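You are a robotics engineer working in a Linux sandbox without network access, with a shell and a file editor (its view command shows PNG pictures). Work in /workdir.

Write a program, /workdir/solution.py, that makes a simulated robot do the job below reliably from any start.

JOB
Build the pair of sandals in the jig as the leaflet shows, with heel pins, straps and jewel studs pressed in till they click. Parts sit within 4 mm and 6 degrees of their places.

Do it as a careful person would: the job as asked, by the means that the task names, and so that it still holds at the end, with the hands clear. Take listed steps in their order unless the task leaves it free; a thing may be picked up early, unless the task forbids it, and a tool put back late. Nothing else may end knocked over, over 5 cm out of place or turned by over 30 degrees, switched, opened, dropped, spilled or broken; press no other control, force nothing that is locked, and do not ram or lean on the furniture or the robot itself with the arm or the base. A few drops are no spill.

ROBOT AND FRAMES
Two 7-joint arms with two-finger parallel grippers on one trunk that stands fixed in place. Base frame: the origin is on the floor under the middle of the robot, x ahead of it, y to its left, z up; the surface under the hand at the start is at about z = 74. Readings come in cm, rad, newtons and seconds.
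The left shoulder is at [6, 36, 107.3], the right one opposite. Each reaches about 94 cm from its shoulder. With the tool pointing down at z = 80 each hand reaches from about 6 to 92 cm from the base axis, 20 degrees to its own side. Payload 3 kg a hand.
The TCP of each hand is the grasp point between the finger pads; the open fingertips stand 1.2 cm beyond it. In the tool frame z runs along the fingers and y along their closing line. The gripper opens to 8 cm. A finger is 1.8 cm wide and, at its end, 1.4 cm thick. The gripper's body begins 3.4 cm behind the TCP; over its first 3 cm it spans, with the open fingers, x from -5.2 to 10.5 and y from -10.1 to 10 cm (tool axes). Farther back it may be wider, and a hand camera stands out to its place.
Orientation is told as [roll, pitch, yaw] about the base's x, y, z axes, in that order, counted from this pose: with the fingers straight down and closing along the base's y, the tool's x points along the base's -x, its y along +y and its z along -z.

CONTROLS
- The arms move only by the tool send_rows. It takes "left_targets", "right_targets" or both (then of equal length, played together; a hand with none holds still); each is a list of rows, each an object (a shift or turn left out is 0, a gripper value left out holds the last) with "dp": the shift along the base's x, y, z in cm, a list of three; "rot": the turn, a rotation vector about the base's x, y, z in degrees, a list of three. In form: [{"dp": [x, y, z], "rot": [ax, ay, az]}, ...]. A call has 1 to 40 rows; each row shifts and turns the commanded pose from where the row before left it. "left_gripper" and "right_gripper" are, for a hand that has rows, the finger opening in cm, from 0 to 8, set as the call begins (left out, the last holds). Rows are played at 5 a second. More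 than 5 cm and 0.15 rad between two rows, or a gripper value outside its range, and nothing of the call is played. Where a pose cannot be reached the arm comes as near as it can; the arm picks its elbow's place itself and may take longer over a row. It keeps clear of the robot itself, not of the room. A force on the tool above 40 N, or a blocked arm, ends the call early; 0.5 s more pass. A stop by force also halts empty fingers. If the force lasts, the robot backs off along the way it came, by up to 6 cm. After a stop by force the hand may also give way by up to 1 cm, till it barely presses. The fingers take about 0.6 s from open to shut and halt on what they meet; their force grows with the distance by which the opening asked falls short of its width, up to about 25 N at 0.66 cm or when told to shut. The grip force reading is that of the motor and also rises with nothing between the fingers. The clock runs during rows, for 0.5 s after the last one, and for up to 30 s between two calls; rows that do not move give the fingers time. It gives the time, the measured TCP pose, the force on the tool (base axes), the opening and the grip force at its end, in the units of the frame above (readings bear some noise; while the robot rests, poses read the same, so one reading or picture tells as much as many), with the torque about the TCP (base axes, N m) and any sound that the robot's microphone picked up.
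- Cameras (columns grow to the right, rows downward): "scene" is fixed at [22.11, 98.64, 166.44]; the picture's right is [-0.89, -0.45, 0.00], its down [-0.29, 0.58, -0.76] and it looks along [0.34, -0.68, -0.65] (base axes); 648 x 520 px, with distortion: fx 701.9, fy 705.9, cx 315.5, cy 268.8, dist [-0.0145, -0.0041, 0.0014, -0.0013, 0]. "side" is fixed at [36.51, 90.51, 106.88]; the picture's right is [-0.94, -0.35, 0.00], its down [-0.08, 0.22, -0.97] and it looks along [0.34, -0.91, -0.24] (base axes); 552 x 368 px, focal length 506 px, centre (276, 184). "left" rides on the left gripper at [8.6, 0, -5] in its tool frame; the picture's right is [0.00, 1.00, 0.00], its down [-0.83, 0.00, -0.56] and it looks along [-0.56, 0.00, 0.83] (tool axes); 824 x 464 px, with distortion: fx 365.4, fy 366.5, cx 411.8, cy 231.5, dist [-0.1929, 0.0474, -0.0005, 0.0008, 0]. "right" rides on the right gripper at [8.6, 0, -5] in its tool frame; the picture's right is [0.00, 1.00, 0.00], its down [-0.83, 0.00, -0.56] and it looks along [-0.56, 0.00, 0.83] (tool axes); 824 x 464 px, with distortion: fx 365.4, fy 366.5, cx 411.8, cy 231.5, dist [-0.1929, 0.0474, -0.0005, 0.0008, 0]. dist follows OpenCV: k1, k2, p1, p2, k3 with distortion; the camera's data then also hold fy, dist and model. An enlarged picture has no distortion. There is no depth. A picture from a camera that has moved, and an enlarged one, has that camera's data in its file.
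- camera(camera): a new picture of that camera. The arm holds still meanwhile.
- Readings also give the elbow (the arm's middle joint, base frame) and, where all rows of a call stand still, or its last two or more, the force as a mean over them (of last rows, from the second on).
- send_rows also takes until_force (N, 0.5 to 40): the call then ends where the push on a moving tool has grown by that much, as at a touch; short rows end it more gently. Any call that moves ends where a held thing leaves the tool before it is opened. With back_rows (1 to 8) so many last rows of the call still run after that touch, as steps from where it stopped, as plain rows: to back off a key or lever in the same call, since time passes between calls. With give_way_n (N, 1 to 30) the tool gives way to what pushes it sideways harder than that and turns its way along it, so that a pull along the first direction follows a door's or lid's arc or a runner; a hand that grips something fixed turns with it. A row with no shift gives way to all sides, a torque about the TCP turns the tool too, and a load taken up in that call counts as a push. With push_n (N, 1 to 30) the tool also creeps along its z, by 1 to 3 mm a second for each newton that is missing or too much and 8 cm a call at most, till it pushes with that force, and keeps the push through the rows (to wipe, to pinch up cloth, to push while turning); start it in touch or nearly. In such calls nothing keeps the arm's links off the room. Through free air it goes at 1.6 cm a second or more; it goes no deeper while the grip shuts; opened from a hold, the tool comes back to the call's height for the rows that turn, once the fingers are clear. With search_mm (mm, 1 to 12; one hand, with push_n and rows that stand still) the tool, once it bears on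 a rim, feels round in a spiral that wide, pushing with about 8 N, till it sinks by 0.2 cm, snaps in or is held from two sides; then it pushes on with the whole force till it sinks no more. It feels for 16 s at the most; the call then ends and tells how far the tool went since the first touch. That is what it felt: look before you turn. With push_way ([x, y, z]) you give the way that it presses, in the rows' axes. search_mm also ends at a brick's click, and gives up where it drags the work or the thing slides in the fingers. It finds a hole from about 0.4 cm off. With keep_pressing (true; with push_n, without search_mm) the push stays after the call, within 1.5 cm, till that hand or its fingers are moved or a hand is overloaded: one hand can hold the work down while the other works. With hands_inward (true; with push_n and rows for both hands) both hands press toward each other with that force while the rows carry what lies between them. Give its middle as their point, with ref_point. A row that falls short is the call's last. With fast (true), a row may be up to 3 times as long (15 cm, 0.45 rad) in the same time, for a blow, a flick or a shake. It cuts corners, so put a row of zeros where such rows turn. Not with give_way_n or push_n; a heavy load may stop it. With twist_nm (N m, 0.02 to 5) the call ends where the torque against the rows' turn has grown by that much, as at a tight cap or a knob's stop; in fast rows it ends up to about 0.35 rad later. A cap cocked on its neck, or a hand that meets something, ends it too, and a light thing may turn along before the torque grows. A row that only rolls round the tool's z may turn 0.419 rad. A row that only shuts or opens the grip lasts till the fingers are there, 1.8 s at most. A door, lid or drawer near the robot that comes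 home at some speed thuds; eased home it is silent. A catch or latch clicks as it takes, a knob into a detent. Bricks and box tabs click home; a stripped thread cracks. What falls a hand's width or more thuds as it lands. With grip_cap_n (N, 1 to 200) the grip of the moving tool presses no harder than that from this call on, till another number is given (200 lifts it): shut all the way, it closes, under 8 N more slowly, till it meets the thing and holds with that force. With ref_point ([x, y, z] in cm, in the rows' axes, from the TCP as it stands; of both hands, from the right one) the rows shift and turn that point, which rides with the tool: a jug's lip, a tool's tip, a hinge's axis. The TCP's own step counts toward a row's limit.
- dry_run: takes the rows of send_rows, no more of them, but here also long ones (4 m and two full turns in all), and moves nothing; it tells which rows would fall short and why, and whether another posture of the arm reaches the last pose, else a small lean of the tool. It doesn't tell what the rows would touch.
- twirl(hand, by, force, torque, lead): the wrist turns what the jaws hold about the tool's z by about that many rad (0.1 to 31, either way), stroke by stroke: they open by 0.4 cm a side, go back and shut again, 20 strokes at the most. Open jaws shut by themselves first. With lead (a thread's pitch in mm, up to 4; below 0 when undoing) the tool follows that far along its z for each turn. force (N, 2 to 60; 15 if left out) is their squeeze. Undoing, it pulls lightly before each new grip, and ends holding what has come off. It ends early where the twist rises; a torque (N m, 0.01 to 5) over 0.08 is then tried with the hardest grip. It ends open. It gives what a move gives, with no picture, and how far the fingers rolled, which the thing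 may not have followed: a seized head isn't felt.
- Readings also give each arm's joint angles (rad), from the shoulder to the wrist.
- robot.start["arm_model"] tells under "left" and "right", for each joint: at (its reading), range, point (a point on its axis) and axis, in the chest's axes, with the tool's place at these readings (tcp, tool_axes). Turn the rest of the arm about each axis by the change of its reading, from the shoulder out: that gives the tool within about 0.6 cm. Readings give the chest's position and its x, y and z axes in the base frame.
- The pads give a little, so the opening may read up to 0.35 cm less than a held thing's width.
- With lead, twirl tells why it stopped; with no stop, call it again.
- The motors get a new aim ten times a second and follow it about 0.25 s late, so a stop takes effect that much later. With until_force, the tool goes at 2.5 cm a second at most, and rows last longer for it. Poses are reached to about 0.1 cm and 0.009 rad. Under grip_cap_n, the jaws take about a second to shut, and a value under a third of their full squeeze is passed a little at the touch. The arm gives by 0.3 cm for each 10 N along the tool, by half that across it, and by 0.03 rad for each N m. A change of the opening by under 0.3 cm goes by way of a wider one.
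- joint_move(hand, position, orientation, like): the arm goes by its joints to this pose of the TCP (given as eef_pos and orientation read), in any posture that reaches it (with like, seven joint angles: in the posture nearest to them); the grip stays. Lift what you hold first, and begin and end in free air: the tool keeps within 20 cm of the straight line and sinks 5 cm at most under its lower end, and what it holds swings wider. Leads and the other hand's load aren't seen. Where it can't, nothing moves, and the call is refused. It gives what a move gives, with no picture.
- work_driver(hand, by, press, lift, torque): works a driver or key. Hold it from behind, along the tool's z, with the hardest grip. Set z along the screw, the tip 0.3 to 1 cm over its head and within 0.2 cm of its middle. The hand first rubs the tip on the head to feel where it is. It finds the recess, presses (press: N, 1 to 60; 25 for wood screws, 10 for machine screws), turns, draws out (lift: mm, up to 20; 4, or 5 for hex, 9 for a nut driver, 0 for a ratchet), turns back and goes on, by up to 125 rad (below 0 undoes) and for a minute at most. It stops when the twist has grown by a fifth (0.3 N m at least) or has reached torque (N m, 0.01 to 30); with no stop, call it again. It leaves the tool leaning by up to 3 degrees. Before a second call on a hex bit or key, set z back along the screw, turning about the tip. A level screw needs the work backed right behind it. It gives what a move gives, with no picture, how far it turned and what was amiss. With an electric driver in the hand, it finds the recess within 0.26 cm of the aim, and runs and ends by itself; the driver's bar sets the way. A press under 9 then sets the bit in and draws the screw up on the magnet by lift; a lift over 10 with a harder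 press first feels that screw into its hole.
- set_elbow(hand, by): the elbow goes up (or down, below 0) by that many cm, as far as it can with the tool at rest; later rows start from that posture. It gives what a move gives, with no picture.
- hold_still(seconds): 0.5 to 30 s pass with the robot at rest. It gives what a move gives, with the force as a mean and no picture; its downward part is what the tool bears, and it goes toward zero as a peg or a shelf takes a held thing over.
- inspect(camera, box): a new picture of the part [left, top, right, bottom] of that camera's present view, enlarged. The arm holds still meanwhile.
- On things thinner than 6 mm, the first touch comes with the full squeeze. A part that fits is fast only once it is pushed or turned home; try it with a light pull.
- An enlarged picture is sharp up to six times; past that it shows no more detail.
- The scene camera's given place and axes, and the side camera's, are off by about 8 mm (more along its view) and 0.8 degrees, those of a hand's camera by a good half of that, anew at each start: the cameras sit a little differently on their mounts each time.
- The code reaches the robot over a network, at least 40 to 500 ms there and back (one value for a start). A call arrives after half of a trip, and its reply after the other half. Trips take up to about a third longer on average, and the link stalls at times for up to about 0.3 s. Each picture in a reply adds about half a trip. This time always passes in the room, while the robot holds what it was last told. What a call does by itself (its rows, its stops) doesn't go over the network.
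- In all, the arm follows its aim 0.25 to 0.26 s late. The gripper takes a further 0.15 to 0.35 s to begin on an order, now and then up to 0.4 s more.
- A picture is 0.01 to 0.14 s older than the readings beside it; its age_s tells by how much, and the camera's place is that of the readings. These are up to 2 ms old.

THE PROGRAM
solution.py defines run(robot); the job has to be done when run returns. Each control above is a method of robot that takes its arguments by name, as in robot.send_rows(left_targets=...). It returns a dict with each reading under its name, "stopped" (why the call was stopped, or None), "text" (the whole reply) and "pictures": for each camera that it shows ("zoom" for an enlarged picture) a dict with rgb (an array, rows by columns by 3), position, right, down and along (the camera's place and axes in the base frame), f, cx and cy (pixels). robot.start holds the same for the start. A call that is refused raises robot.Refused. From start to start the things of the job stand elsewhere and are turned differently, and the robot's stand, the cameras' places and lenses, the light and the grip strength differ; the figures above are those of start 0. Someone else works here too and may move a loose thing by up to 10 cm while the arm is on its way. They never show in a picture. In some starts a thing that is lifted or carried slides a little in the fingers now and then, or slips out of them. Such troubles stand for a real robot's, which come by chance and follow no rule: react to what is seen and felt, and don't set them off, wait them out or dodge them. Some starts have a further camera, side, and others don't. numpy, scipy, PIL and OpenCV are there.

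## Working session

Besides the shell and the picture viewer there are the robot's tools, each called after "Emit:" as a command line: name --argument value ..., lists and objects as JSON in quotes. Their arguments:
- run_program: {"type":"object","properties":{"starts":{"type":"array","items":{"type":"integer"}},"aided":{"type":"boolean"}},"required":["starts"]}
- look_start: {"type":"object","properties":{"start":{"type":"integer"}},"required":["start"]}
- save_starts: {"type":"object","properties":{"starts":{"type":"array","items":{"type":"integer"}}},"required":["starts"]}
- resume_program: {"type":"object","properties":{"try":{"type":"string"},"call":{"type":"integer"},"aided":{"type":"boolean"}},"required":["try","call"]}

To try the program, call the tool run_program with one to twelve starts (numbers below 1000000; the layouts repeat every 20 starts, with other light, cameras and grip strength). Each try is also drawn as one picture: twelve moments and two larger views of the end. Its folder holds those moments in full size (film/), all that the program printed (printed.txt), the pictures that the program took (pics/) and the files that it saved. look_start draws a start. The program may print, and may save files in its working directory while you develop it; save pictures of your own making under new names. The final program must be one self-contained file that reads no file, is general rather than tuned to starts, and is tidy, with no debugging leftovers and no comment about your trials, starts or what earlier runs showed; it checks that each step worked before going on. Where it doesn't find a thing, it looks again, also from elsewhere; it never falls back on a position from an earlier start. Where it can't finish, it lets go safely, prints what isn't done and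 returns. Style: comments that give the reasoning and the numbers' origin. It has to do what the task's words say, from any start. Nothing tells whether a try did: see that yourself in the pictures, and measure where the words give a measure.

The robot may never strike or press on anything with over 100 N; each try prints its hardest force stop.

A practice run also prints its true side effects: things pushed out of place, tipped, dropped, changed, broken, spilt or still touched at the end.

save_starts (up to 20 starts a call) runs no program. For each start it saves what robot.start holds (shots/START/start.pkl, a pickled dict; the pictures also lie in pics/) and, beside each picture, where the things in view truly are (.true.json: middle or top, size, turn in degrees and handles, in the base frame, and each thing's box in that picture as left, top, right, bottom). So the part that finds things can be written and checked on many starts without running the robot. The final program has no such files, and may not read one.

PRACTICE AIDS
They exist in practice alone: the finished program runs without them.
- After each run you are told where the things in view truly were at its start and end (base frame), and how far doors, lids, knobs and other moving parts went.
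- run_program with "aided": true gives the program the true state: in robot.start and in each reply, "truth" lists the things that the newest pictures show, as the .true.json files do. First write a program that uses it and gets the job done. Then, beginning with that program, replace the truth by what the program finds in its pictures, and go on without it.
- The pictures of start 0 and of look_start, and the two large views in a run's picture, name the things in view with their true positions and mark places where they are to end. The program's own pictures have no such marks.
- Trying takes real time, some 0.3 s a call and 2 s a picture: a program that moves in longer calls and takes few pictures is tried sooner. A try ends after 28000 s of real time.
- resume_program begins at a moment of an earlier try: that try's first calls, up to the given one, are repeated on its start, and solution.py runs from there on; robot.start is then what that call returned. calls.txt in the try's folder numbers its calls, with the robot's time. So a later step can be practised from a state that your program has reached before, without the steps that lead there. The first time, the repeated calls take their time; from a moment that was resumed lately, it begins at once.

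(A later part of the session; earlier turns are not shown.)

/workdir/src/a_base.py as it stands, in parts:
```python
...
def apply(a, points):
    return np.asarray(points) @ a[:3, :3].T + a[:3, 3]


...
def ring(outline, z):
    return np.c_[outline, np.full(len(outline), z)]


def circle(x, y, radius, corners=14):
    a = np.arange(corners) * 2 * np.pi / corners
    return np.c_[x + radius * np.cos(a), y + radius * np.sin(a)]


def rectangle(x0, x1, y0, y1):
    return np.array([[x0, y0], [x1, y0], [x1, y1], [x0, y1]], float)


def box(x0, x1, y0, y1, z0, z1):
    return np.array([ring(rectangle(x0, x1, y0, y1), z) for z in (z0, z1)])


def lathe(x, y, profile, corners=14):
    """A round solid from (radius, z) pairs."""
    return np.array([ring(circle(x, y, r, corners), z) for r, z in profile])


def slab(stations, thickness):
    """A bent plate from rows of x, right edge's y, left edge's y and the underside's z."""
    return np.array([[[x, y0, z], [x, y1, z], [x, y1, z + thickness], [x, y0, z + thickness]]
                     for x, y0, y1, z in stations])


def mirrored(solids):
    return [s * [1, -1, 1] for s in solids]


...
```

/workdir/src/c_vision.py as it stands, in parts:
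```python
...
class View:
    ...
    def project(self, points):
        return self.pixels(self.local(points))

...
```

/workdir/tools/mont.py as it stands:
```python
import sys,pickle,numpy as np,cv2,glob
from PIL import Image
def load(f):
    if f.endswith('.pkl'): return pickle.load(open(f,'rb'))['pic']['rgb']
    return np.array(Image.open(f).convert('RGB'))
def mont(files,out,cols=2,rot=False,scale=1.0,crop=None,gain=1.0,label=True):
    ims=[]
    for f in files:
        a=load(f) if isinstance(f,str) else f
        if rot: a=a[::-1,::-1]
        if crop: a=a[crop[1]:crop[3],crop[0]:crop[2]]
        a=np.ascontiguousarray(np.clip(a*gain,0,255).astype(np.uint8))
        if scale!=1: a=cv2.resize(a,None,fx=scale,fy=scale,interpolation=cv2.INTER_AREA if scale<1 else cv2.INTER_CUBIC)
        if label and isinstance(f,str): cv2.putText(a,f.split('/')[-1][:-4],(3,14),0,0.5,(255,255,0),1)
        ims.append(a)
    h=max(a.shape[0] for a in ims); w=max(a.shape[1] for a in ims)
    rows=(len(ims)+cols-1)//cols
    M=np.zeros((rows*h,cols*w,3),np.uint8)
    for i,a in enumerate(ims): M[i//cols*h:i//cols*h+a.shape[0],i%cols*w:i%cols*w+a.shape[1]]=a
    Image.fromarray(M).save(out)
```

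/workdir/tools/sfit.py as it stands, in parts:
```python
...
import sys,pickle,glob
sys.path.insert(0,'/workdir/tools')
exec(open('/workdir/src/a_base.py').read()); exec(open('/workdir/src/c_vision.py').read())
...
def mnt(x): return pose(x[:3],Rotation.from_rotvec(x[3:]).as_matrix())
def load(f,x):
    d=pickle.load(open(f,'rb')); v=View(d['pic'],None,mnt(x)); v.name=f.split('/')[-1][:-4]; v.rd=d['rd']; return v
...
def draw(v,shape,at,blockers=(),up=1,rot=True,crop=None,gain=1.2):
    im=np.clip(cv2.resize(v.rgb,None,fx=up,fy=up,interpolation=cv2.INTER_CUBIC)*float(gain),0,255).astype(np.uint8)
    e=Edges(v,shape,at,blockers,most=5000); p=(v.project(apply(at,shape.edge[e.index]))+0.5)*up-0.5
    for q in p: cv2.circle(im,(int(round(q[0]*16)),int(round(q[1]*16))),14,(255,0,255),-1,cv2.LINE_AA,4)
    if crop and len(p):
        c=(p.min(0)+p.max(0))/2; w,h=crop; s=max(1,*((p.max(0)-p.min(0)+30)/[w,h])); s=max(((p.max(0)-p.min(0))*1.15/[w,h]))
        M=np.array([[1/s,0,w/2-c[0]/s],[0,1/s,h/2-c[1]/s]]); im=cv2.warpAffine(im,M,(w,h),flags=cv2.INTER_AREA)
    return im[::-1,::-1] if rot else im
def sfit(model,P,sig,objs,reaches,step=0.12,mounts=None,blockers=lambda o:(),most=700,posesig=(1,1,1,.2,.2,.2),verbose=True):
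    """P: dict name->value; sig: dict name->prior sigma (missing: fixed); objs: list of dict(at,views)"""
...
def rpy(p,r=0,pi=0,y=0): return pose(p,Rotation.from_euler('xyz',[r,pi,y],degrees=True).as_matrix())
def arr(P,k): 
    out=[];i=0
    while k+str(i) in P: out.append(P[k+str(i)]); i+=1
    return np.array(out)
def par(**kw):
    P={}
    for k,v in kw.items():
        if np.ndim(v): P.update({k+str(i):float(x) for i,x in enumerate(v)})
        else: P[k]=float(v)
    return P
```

View /workdir/view/a.png

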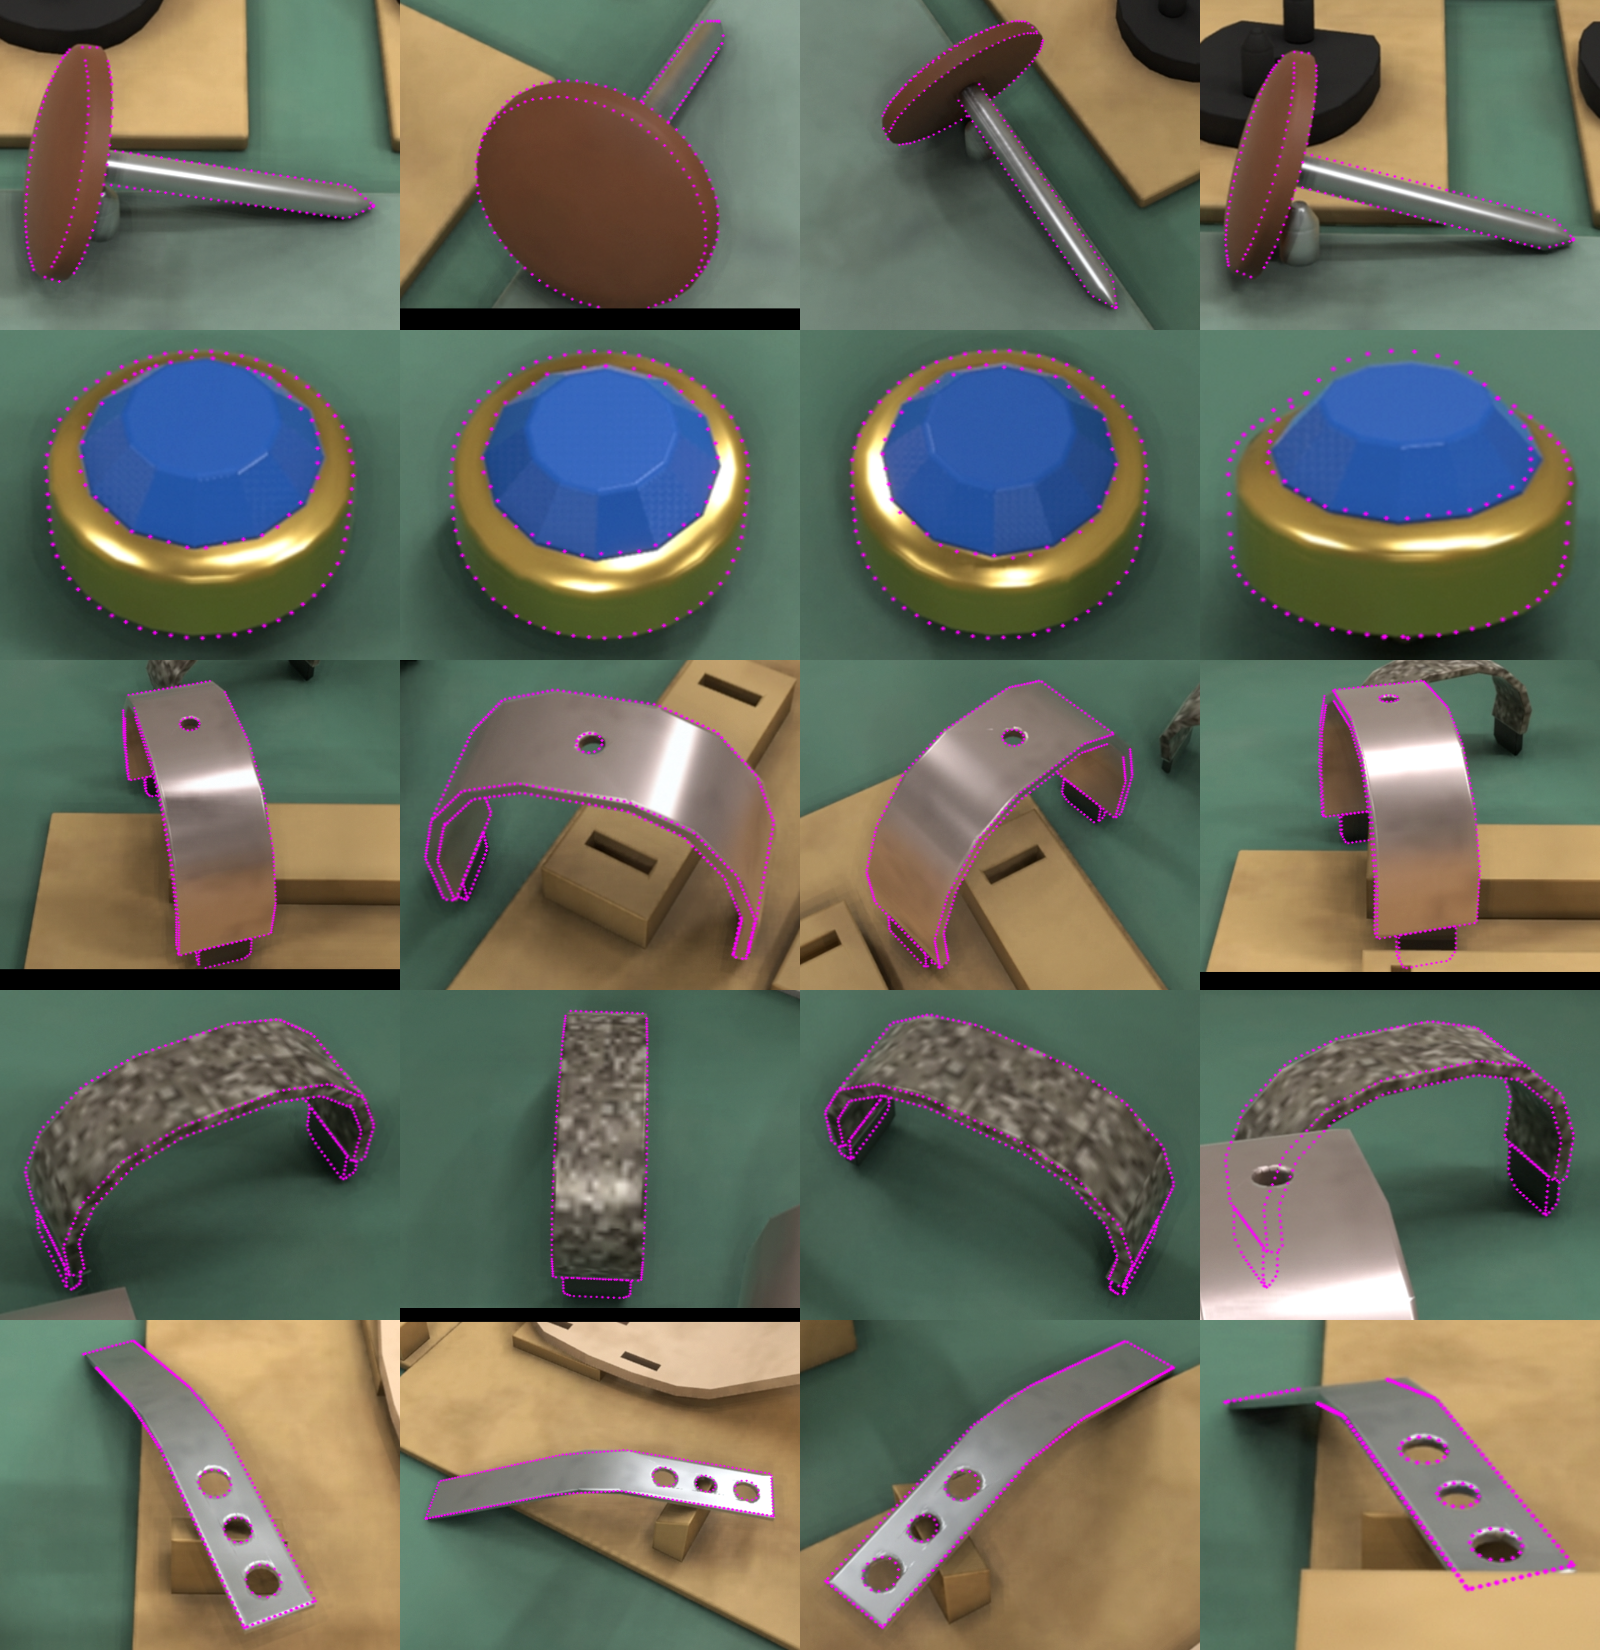

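```bash
cd /workdir/tools && cat > /tmp/o.py <<'EOF'
import sys; sys.path.insert(0,'/workdir/tools')
from sfit import *
R9='/workdir/runs/009_start10/'
def surf(v,O,top,res=0.025):
    x=np.arange(-4,21,res); y=np.arange(5,-5,-res); XX,YY=np.meshgrid(x,y)
    ZZ=np.interp(XX,[2.4,4.4,6.4,8.45,10.7],[0,-.7,-1.9,-3.2,-4])+top
    uv=v.project(np.stack([XX,YY,ZZ],-1)+O).astype(np.float32)
    a=np.clip(cv2.remap(v.rgb,uv[...,0],uv[...,1],cv2.INTER_CUBIC)*1.5,0,255).astype(np.uint8); g=a.copy()
    for t in range(-3,21):
        c=int((t+4)/res); cv2.line(g,(c,0),(c,len(y)),(255,0,255),1); cv2.putText(a,str(t),(c+2,12),0,.4,(255,255,0),1)
    for t in range(-4,5):
        c=int((5-t)/res); cv2.line(g,(0,c),(len(x),c),(255,0,255),1); cv2.putText(a,str(t),(2,c),0,.4,(255,255,0),1)
    return cv2.addWeighted(a,.75,g,.25,0)
print([ (t['name'],t['centre'],t['yaw'],t['tilt']) for t in pickle.load(open(R9+'sole0.pkl','rb'))['truth']])
mont([surf(load(R9+'sole0.pkl',X9),[52.5,13.5,79],.6),surf(load(R9+'bed0.pkl',X9),[52.5,24.6,79],.5)]+[load(R9+'sole%d.pkl'%i,X9).rgb[::-1,::-1] for i in (1,2)]+[load(R9+n+'.pkl',X9).rgb[::-1,::-1] for n in ('soleh3','solet3')],'/workdir/view/a.png',2,gain=1.2)
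EOF
python3 /tmp/o.py
```

```text
[('heel tip', [80.2, 3.8, 75.3], 19.0, 0), ('pegged heel', [79.4, 10.6, 76.6], 5.0, 0), ('left slotted sole', [61.1, 13.5, 77.3], 0.0, 0), ('bent shank', [58.3, 37.4, 74.1], -13.0, 18), ('left footbed', [61.1, 24.6, 77.2], 0.0, 0), ('heel tip', [76.4, -7.7, 75.3], -94.0, 0), ('pegged heel', [78.8, -14.9, 76.6], -47.0, 0), ('right slotted sole', [61.1, -19.5, 77.3], 0.0, 0), ('bent shank', [62.0, -39.8, 75.2], -43.0, 9), ('right footbed', [61.1, -30.6, 77.2], 0.0, 0), ('padded heel pin', [86.6, 31.4, 76.6], 75.0, 180), ('tall silver strap', [79.8, 31.3, 77.0], -173.0, 4), ('low glitter strap', [72.8, 35.3, 75.9], -115.0, 0), ('jewel stud', [91.9, 26.8, 74.8], -122.0, 0), ('padded heel pin', [59.9, -2.2, 75.7], -104.0, 71), ('tall silver strap', [77.0, -29.8, 77.4], 0.0, 0)]
```

View /workdir/view/a.png

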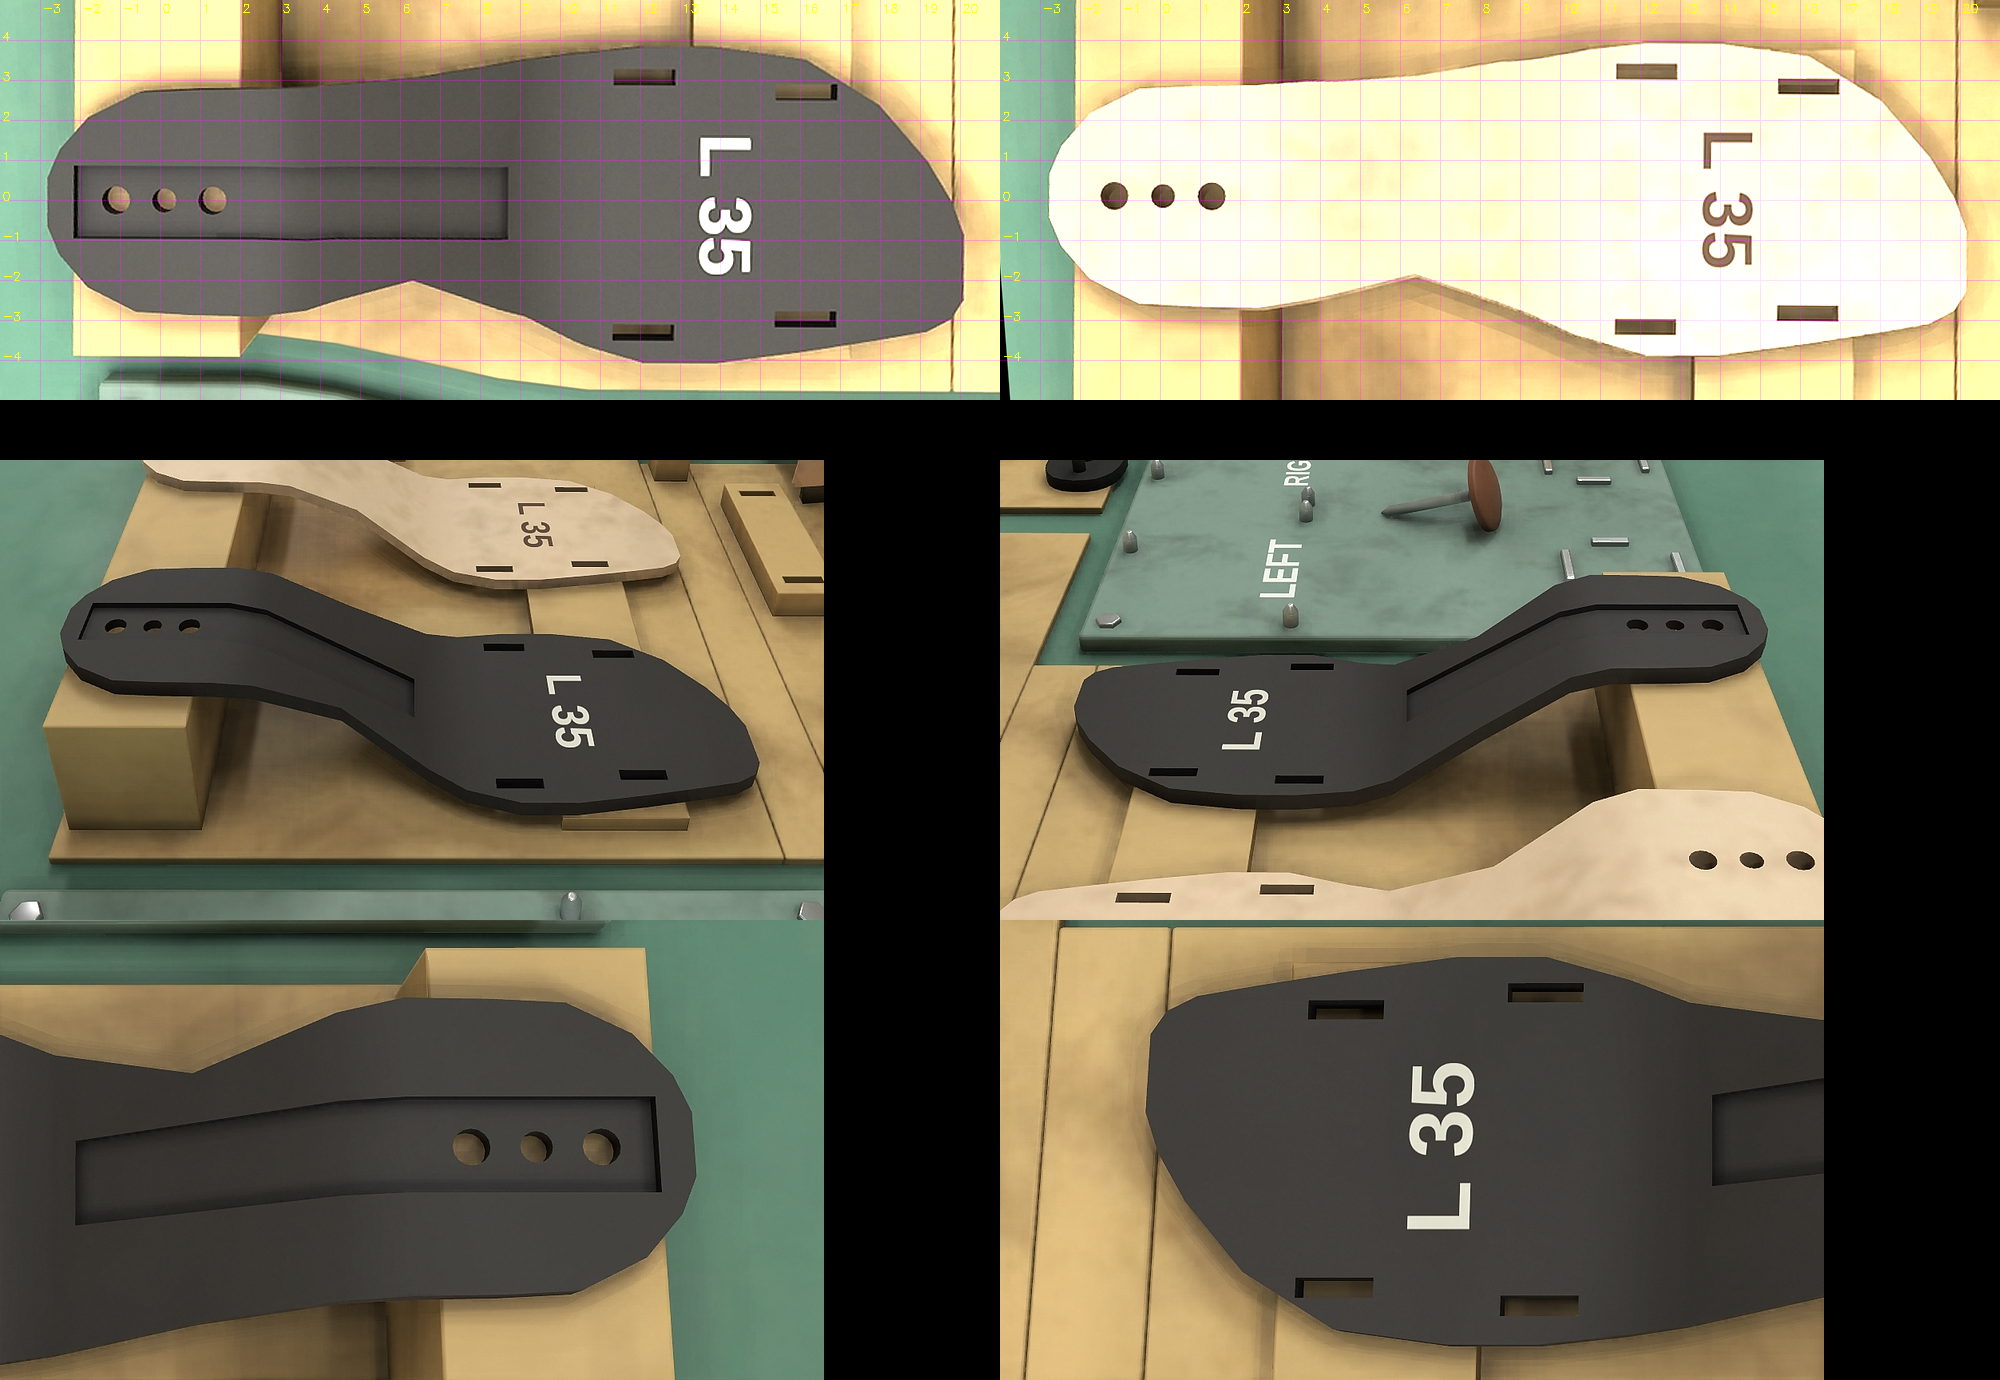

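```bash
cd /workdir/tools && cat > m_big.py <<'EOF'
from sfit import *
R9='/workdir/runs/009_start10/'
def plate(P):
    xs=arr(P,'x'); zs=np.r_[[0]*6,arr(P,'z'),[-4]*8]; t=P['t']
    s=slab(np.c_[xs,arr(P,'a'),arr(P,'b'),zs],t); d=P['d']
    marks=[(ring(circle(x,0,r),t-d),Z) for x,r in((-1.2,P['hr']),(0,P['hm']),(1.2,P['hr']))]
    marks+=[(ring(rectangle(x-P['sl'],x+P['sl'],s_*y-P['sw'],s_*y+P['sw']),t-4),Z) for x,y in((P['sx1'],P['sy1']),(P['sx2'],P['sy2'])) for s_ in(1,-1)]
    if 'g' in P:
        gx=np.r_[P['g0'],xs[5:8],P['g1']]; gz=np.interp(gx,xs,zs)+t
        marks+=[(np.r_[np.c_[gx,0*gx-P['g'],gz],np.c_[gx,0*gx+P['g'],gz][::-1]],Z)]
    return [s],marks
def bench(P):
    S=[box(-P['jx'],P['jx'],-P['jy'],P['jy'],0,P['jz'])]; z=P['jz']; c=P['c']; w=P['rw']; h=z+P['rh']
    H=[box(P['rr']-w,P['rr']+w,c-P['rrl'],c+P['rrl'],z,h),box(P['rf']-w,P['rf']+w,c-P['rfl'],c+P['rfl'],z,h)]
    H+=[box(P['s0'],P['s1'],c+s*P['sy']-w,c+s*P['sy']+w,z,h) for s in(1,-1)]
    H+=[lathe(x,y,[(P['pr'],z),(P['pr'],z+P['ph1']),(P['pr2'],z+P['ph2'])],10) for x,y in((P['px'],P['py1']),(P['px'],P['py2']),(P['px3'],P['py3']))]
    H+=[lathe(x,P['by'],[(P['br'],z),(P['br'],z+P['bh'])],6) for x in(-P['bx'],P['bx'])]
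    for k in 'ABCDEFGHIJ':
        q=arr(P,k); H.append(box(q[0],q[1],q[2],q[3],0 if k in 'ABC' else P['A4'],q[4]))
    return S+H+mirrored(H),[]
if __name__=='__main__':
    names=['c0%d'%i for i in range(6)]+['nest%d'%i for i in range(6)]+['toe%d'%i for i in range(6)]+['r0%d'%i for i in range(6)]+['h0%d'%i for i in range(4)]+['hz%d'%i for i in range(4)]+['sole%d'%i for i in range(6)]+['bed%d'%i for i in range(6)]+['soleh0','soleh3','solet0','solet3','bedh0','bedh3','bedt0','bedt3']
    V={n:load(R9+n+'.pkl',X9) for n in names}
    xs=[-2.8,-2.5,-1.85,-.55,1.0,2.4,3.6,6.3,9.0,10.6,12.0,13.9,16.0,17.8,19.1,19.7,20.0]
    b=[.55,1.35,2.1,2.72,2.78,2.8,2.88,3.1,3.5,3.72,3.88,3.88,3.5,2.4,1.0,-.2,-.9]
    a=[-.55,-1.35,-2.1,-2.72,-2.78,-2.8,-2.7,-2.0,-2.9,-3.55,-3.95,-3.95,-3.7,-3.4,-3.2,-2.9,-2.4]
    com=dict(x=xs,z=[-.35,-1.85,-3.5],hr=.35,hm=.3,sl=.76,sw=.2,sx1=12.1,sy1=3.18,sx2=16.1,sy2=2.83)
    PS=par(a=a,b=b,t=.6,d=.2,g=.9,g0=-2.15,g1=8.6,**com); PB=par(a=np.array(a)+.05,b=np.array(b)-.05,t=.5,d=0,**com)
    os_=dict(at=rpy([52.55,13.45,79]),views=[v for n,v in V.items() if n.startswith('sole')]); ob=dict(at=rpy([52.55,24.65,79]),views=[v for n,v in V.items() if n.startswith('bed')])
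    PJ=par(jx=12.4,jy=10.25,jz=.8,c=5.1,rw=.17,rh=.3,rr=-11.5,rrl=1.0,rf=-6.85,rfl=1.2,s0=-9.7,s1=-8.1,sy=2.1,pr=.27,ph1=.55,ph2=.9,pr2=.08,px=4.5,py1=9.5,py2=.72,px3=11.7,py3=3.6,bx=11.5,by=9.35,br=.48,bh=.25,
      A=[-11.5,11.5,11.45,38,.4],B=[11.5,13.8,11.45,34.6,.4],C=[13.8,23.2,1.1,34.6,.4],D=[-11,-6.7,12.4,37,5.0],E=[4.7,8.7,12.4,31.8,1.0],F=[-1.3,-.3,34.8,36.8,2.3],G=[12.2,13.8,33,34.6,1.8],H=[14.6,17.2,22.9,30.9,1.5],I=[20.1,22.7,22.9,30.9,1.5],J=[17.9,19.7,17.6,19.4,4.9])
    oj=dict(at=rpy([61.2,-3,74]),views=list(V.values()))
    for v in V.values(): v.mi=0
    M=[mnt(X9)]
    for rep in range(2):
        ss=sfit(plate,PS,{},[os_],[.3,.2,.1],verbose=False); sb=sfit(plate,PB,{},[ob],[.3,.2,.1],verbose=False)
        ss=sfit(plate,PS,{k:.12 for k in PS},[os_],[.2,.15,.1,.06,.05],verbose=rep); sb=sfit(plate,PB,{k:.12 for k in PB if k!='d'},[ob],[.2,.15,.1,.06,.05],verbose=rep)
        bl=[apply(os_['at'],ss.triangles),apply(ob['at'],sb.triangles)]
        sj=sfit(bench,PJ,{k:.2 for k in PJ},[oj],[.4,.3,.2,.12,.08,.05][rep*2:],step=.2,mounts=M,blockers=lambda o:bl,verbose=rep)
    print(M[0][:3,3].round(4),Rotation.from_matrix(M[0][:3,:3]).as_rotvec().round(5))
    pickle.dump((PS,PB,PJ,os_['at'],ob['at'],oj['at'],M),open('/tmp/big.pkl','wb'))
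    mont([draw(V[n],ss,os_['at']) for n in('sole1','soleh3')]+[draw(V[n],sb,ob['at']) for n in('bed1','bedt3')]+[draw(V[n],sj,oj['at'],bl) for n in('nest1','toe2','r03','h01')],'/workdir/view/a.png',2,crop=(0,0,930,500))
EOF
time python3 m_big.py | cut -c1-1800
```

```text
a0=-0.572 a1=-1.301 a2=-2.082 a3=-2.704 a4=-2.782 a5=-2.807 a6=-2.629 a7=-1.924 a8=-2.834 a9=-3.500 a10=-3.904 a11=-3.896 a12=-3.599 a13=-3.308 a14=-3.066 a15=-2.751 a16=-2.372 b0=0.578 b1=1.310 b2=2.093 b3=2.720 b4=2.783 b5=2.795 b6=2.843 b7=3.108 b8=3.583 b9=3.787 b10=3.914 b11=3.910 b12=3.613 b13=2.472 b14=1.020 b15=-0.128 b16=-0.859 t=0.547 d=0.200 g=0.900 g0=-2.074 g1=8.629 x0=-2.730 x1=-2.425 x2=-1.744 x3=-0.534 x4=0.998 x5=2.410 x6=3.634 x7=6.271 x8=9.020 x9=10.552 x10=12.018 x11=13.876 x12=15.984 x13=17.815 x14=19.058 x15=19.715 x16=19.896 z0=-0.283 z1=-1.924 z2=-3.656 hr=0.350 hm=0.300 sl=0.752 sw=0.190 sx1=11.987 sy1=3.150 sx2=15.992 sy2=2.797
at [52.594 13.463 79.042] [ 0.1  -0.04 -0.02]
fit sole0:0.96/0.010 sole1:0.88/0.010 sole2:0.71/0.026 sole3:0.93/0.006 sole4:0.92/0.009 sole5:0.97/0.004 soleh0:0.96/0.017 soleh3:0.90/0.007 solet0:0.96/0.013 solet3:0.91/0.011
a0=-0.528 a1=-1.256 a2=-2.053 a3=-2.645 a4=-2.705 a5=-2.732 a6=-2.549 a7=-1.880 a8=-2.795 a9=-3.467 a10=-3.866 a11=-3.829 a12=-3.542 a13=-3.256 a14=-3.024 a15=-2.745 a16=-2.313 b0=0.544 b1=1.259 b2=2.046 b3=2.654 b4=2.727 b5=2.749 b6=2.796 b7=3.029 b8=3.495 b9=3.689 b10=3.854 b11=3.840 b12=3.525 b13=2.409 b14=0.944 b15=-0.217 b16=-0.913 t=0.493 x0=-2.791 x1=-2.488 x2=-1.787 x3=-0.589 x4=1.000 x5=2.422 x6=3.608 x7=6.232 x8=8.997 x9=10.525 x10=12.020 x11=13.893 x12=16.001 x13=17.778 x14=19.037 x15=19.678 x16=19.850 z0=-0.272 z1=-1.929 z2=-3.667 hr=0.336 hm=0.283 sl=0.752 sw=0.185 sx1=11.928 sy1=3.155 sx2=15.935 sy2=2.805
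at [52.654 24.568 79.029] [-0.01  0.06  0.03]
fit bed0:0.83/0.006 bed1:0.66/0.021 bed2:0.67/0.018 bed3:0.94/0.009 bed4:0.93/0.008 bed5:0.95/0.007 bedh0:0.91/0.011 bedh3:0.85/0.021 bedt0:0.82/0.017 bedt3:0.94/0.008
jx=12.265 jy=10.173 jz=0.630 c=4.999 rw=0.169 rh=0.358 rr=-11.590 rrl=0.857 rf=-7.039 rfl=1.142 s0=-9.454 s1=-7.955 sy=2.057 pr=0.293 ph1=0.625 ph2=0.925 pr2=0.116 px=4.307 py1=9.301 py2=0.698 px3=11.480 py3=3.496 bx=11.302 by=9.197 br=0.453 bh=0.256 A0=-11.478 A1=11.266 A2=11.501 A3=37.779 A4=0.298 B0=11.356 B1=13.720 B2=11.486 B3=34.536 B4=0.099 C0=13.685 C1=22.963 C2=1.210 C3=34.485 C4=0.272 D0=-11.093 D1=-6.890 D2=12.499 D3=37.072 D4=4.918 E0=4.521 E1=8.502 E2=12.495 E3=31.491 E4=0.881 F0=-1.486 F1=-0.482 F2=34.619 F3=36.917 F4=2.316 G0=11.717 G1=13.319 G2=32.806 G3=34.419 G4=1.894 H0=14.417 H1=16.988 H2=22.807 H3=30.806 H4=1.491 I0=19.796 I1=22.405 I2=22.806 I3=30.799 I4=1.489 J0=17.507 J1=19.483 J2=17.399 J3=19.410 J4=5.270
at [61.374 -3.036 74.096] [-0.04 -0.16  0.03]
fit c00:0.80/0.030 c01:0.71/0.021 c02:0.81/0.014 c03:0.75/0.023 c04:0.71/0.022 c05:0.77/0.018 nest0:0.75/0.017 nest1:0.84/0.009 nest2:0.85/0.019 nest3:0.65/0.028 nest4:0.75/0.016 nest5:0.76/0.014 toe0:0.75/0.015 toe1:0.80/0.010 toe2:0.86/0.022 toe3:0.88/0.008 toe4:0.83/0.016 toe5:0.87/0.010 r00:0.81/0.027 r01:0.76/0.051 r02:0.75/0.069 r03:0.78/0.035 r04:0.72/0.034 r05:0.72/0.055 h00:0.84/0.040 h01:0.76/0.052 h02:0.82/0.030 h03:0.82/0.035 hz0:0.86/0.010 hz1:0.76/0.020 hz2:0.89/0.008 hz3:0.35/0.043 sole0:0.83/0.014 sole1:0.91/0.011 sole2:0.58/0.031 sole3:0.83/0.009 sole4:0.84/0.018 sole5:0.75/0.027 bed0:0.95/0.007 bed1:0.88/0.007 bed2:0.79/0.017 bed3:0.93/0.007 bed4:0.85/0.019 bed5:0.86/0.020 soleh0:0.72/0.009 soleh3:0.92/0.017 solet0:0.67/0.008 solet3:0.91/0.014 bedh0:0.98/0.010 bedh3:0.97/0.003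 bedt0:0.96/0.007 bedt3:0.99/0.012
[-0.1015  0.0466  0.8015] [ 0.00122  0.00383 -0.0028 ]
real	0m28.324s
user	0m32.228s
sys	0m0.764s
```

View /workdir/view/a.png

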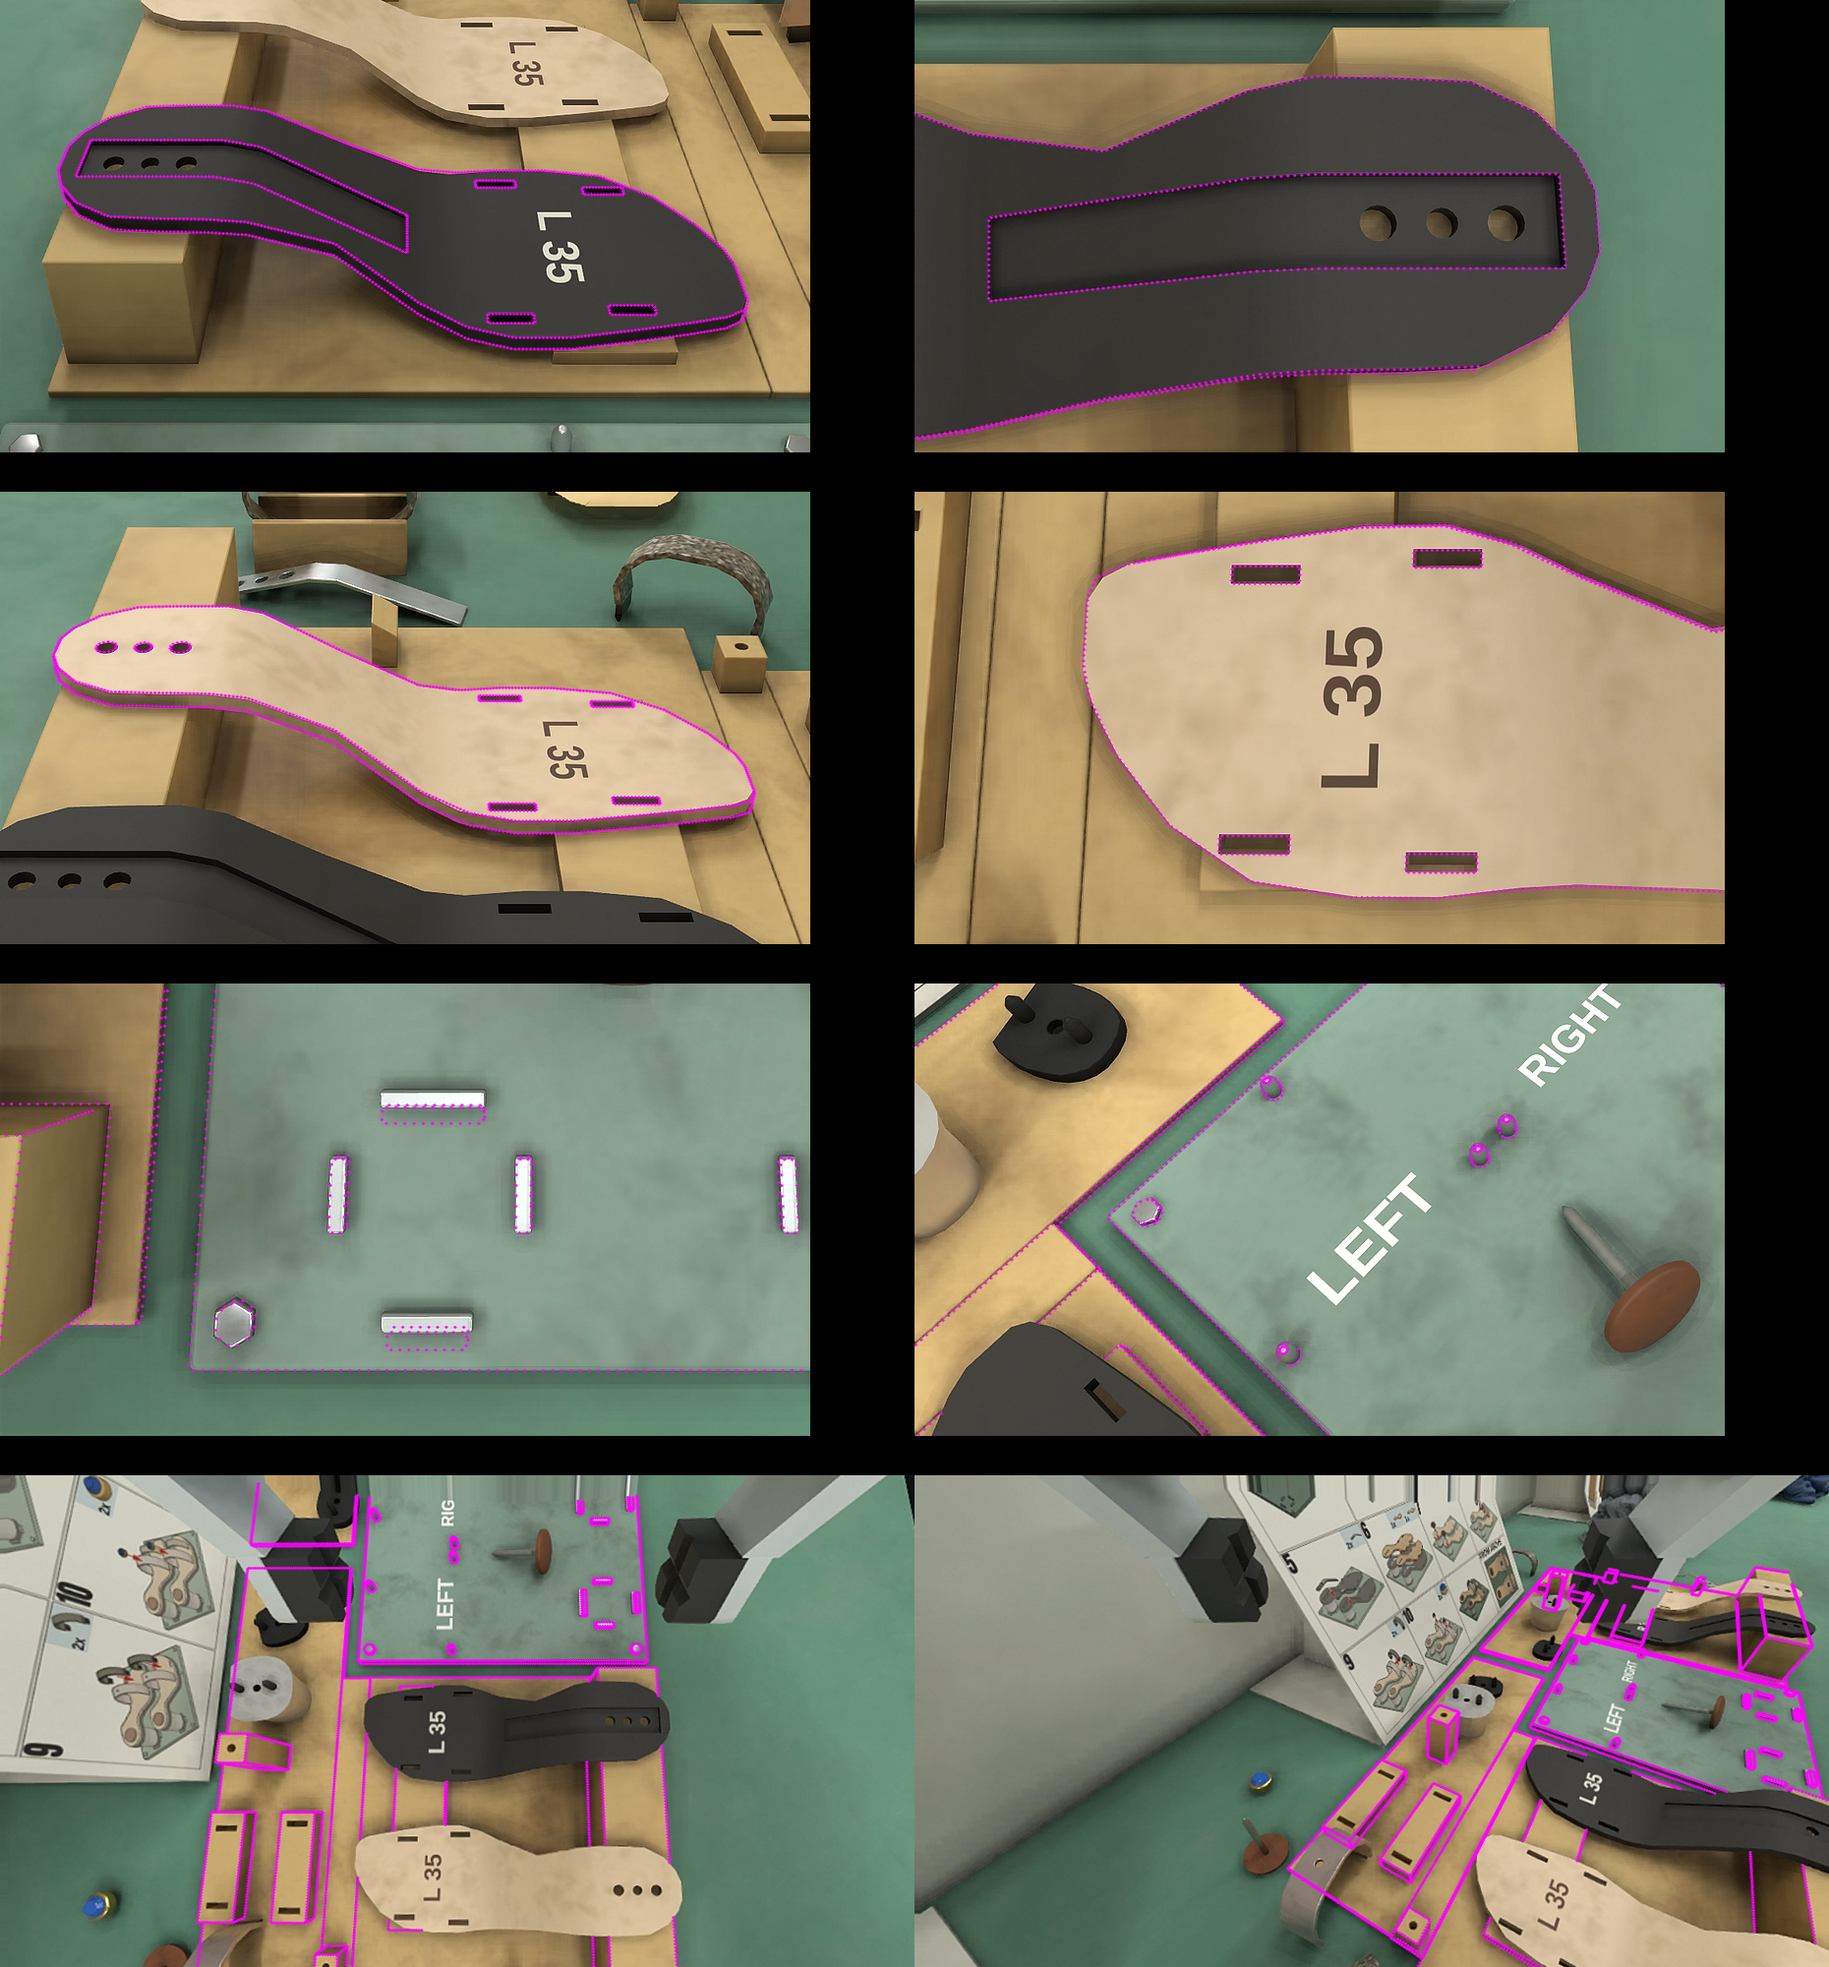

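```bash
cd /workdir/tools && cat > /tmp/o2.py <<'EOF'
import sys; sys.path.insert(0,'/workdir/tools')
from m_big import *
PS,PB,PJ,as_,ab,aj,M=pickle.load(open('/tmp/big.pkl','rb'))
x=np.r_[M[0][:3,3],Rotation.from_matrix(M[0][:3,:3]).as_rotvec()]
names=['c0%d'%i for i in range(6)]+['nest%d'%i for i in range(6)]+['toe%d'%i for i in range(6)]+['r0%d'%i for i in range(6)]+['h0%d'%i for i in range(4)]+['hz%d'%i for i in range(4)]+['sole%d'%i for i in range(6)]+['bed%d'%i for i in range(6)]+['soleh0','soleh3','solet0','solet3','bedh0','bedh3','bedt0','bedt3']
V={n:load(R9+n+'.pkl',x) for n in names}
for v in V.values(): v.mi=0
PS.update(t=.6,d=0)
PJ.update(rr=-11.3,rf=-6.75,rrl=1.0,rfl=1.2,jz=.8,A4=.4,B4=.4,C4=.4,D4=5,E4=1,rh=.3,G0=11.5,G1=13.1)
for k in 'FGHIJ': PJ[k+'4']+=.1
os_=dict(at=as_,views=[v for n,v in V.items() if n.startswith('sole')]); ob=dict(at=ab,views=[v for n,v in V.items() if n.startswith('bed')])
oj=dict(at=rpy([61.4,-3.03,74]),views=list(V.values()),sig=(1,1,.001,.01,.01,.01))
for rep in range(2):
    ss=sfit(plate,PS,{k:.05 for k in PS if k not in('d',)},[os_],[.15,.1,.06,.05],verbose=rep); sb=sfit(plate,PB,{k:.05 for k in PB if k!='d'},[ob],[.15,.1,.06,.05],verbose=rep)
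    bl=[apply(os_['at'],ss.triangles),apply(ob['at'],sb.triangles)]
    sj=sfit(bench,PJ,{k:.1 for k in PJ if k!='B4'},[oj],[.15,.12,.08,.05],step=.2,mounts=M,blockers=lambda o:bl,verbose=rep)
print(M[0][:3,3].round(4),Rotation.from_matrix(M[0][:3,:3]).as_rotvec().round(5))
pickle.dump((PS,PB,PJ,os_['at'],ob['at'],oj['at'],M),open('/tmp/big2.pkl','wb'))
mont([draw(V[n],sj,oj['at'],bl) for n in('nest2','nest4','toe4','hz3')],'/workdir/view/a.png',2)
mont(sorted(glob.glob('/workdir/runs/004_start0/g*.pkl')),'/workdir/view/b.png',2)
EOF
python3 /tmp/o2.py | grep -v ^fit
```

```text
a0=-0.577 a1=-1.294 a2=-2.077 a3=-2.698 a4=-2.777 a5=-2.800 a6=-2.625 a7=-1.921 a8=-2.832 a9=-3.494 a10=-3.901 a11=-3.890 a12=-3.595 a13=-3.305 a14=-3.059 a15=-2.731 a16=-2.368 b0=0.584 b1=1.306 b2=2.088 b3=2.719 b4=2.778 b5=2.794 b6=2.841 b7=3.107 b8=3.583 b9=3.785 b10=3.913 b11=3.908 b12=3.612 b13=2.468 b14=1.018 b15=-0.123 b16=-0.850 t=0.552 g=0.898 g0=-2.059 g1=8.631 x0=-2.715 x1=-2.411 x2=-1.729 x3=-0.524 x4=0.998 x5=2.413 x6=3.643 x7=6.283 x8=9.030 x9=10.547 x10=12.021 x11=13.872 x12=15.969 x13=17.807 x14=19.047 x15=19.701 x16=19.884 z0=-0.281 z1=-1.928 z2=-3.659 hr=0.332 hm=0.303 sl=0.752 sw=0.190 sx1=11.985 sy1=3.147 sx2=15.985 sy2=2.794
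at [52.59  13.466 79.032] [ 0.12 -0.06 -0.03]
a0=-0.530 a1=-1.250 a2=-2.052 a3=-2.638 a4=-2.691 a5=-2.718 a6=-2.539 a7=-1.875 a8=-2.796 a9=-3.465 a10=-3.860 a11=-3.823 a12=-3.535 a13=-3.250 a14=-3.019 a15=-2.733 a16=-2.310 b0=0.550 b1=1.258 b2=2.051 b3=2.655 b4=2.733 b5=2.756 b6=2.800 b7=3.029 b8=3.492 b9=3.684 b10=3.851 b11=3.828 b12=3.511 b13=2.394 b14=0.929 b15=-0.217 b16=-0.906 t=0.498 x0=-2.787 x1=-2.487 x2=-1.784 x3=-0.592 x4=0.999 x5=2.425 x6=3.598 x7=6.221 x8=8.996 x9=10.515 x10=12.021 x11=13.891 x12=15.982 x13=17.754 x14=19.006 x15=19.658 x16=19.818 z0=-0.278 z1=-1.937 z2=-3.690 hr=0.337 hm=0.284 sl=0.752 sw=0.186 sx1=11.909 sy1=3.149 sx2=15.909 sy2=2.800
at [52.663 24.559 79.016] [ 0.19 -0.02 -0.02]
jx=12.243 jy=10.154 jz=0.744 c=5.001 rw=0.163 rh=0.325 rr=-11.253 rrl=0.965 rf=-6.704 rfl=1.167 s0=-9.446 s1=-7.948 sy=2.061 pr=0.295 ph1=0.674 ph2=0.920 pr2=0.127 px=4.318 py1=9.304 py2=0.694 px3=11.493 py3=3.498 bx=11.297 by=9.202 br=0.454 bh=0.213 A0=-11.475 A1=11.264 A2=11.513 A3=37.774 A4=0.358 B0=11.336 B1=13.722 B2=11.528 B3=34.475 C0=13.737 C1=22.969 C2=1.213 C3=34.488 C4=0.332 D0=-11.089 D1=-6.888 D2=12.503 D3=37.112 D4=4.988 E0=4.520 E1=8.499 E2=12.498 E3=31.496 E4=0.949 F0=-1.488 F1=-0.481 F2=34.620 F3=36.997 F4=2.392 G0=11.701 G1=13.306 G2=32.803 G3=34.416 G4=1.965 H0=14.414 H1=16.987 H2=22.817 H3=30.811 H4=1.553 I0=19.792 I1=22.398 I2=22.818 I3=30.802 I4=1.557 J0=17.511 J1=19.485 J2=17.406 J3=19.417 J4=5.337
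at [61.367 -3.04  74.   ] [-0.   -0.16  0.  ]
[-0.0985  0.0487  0.8247] [ 0.00165  0.00368 -0.00258]
```

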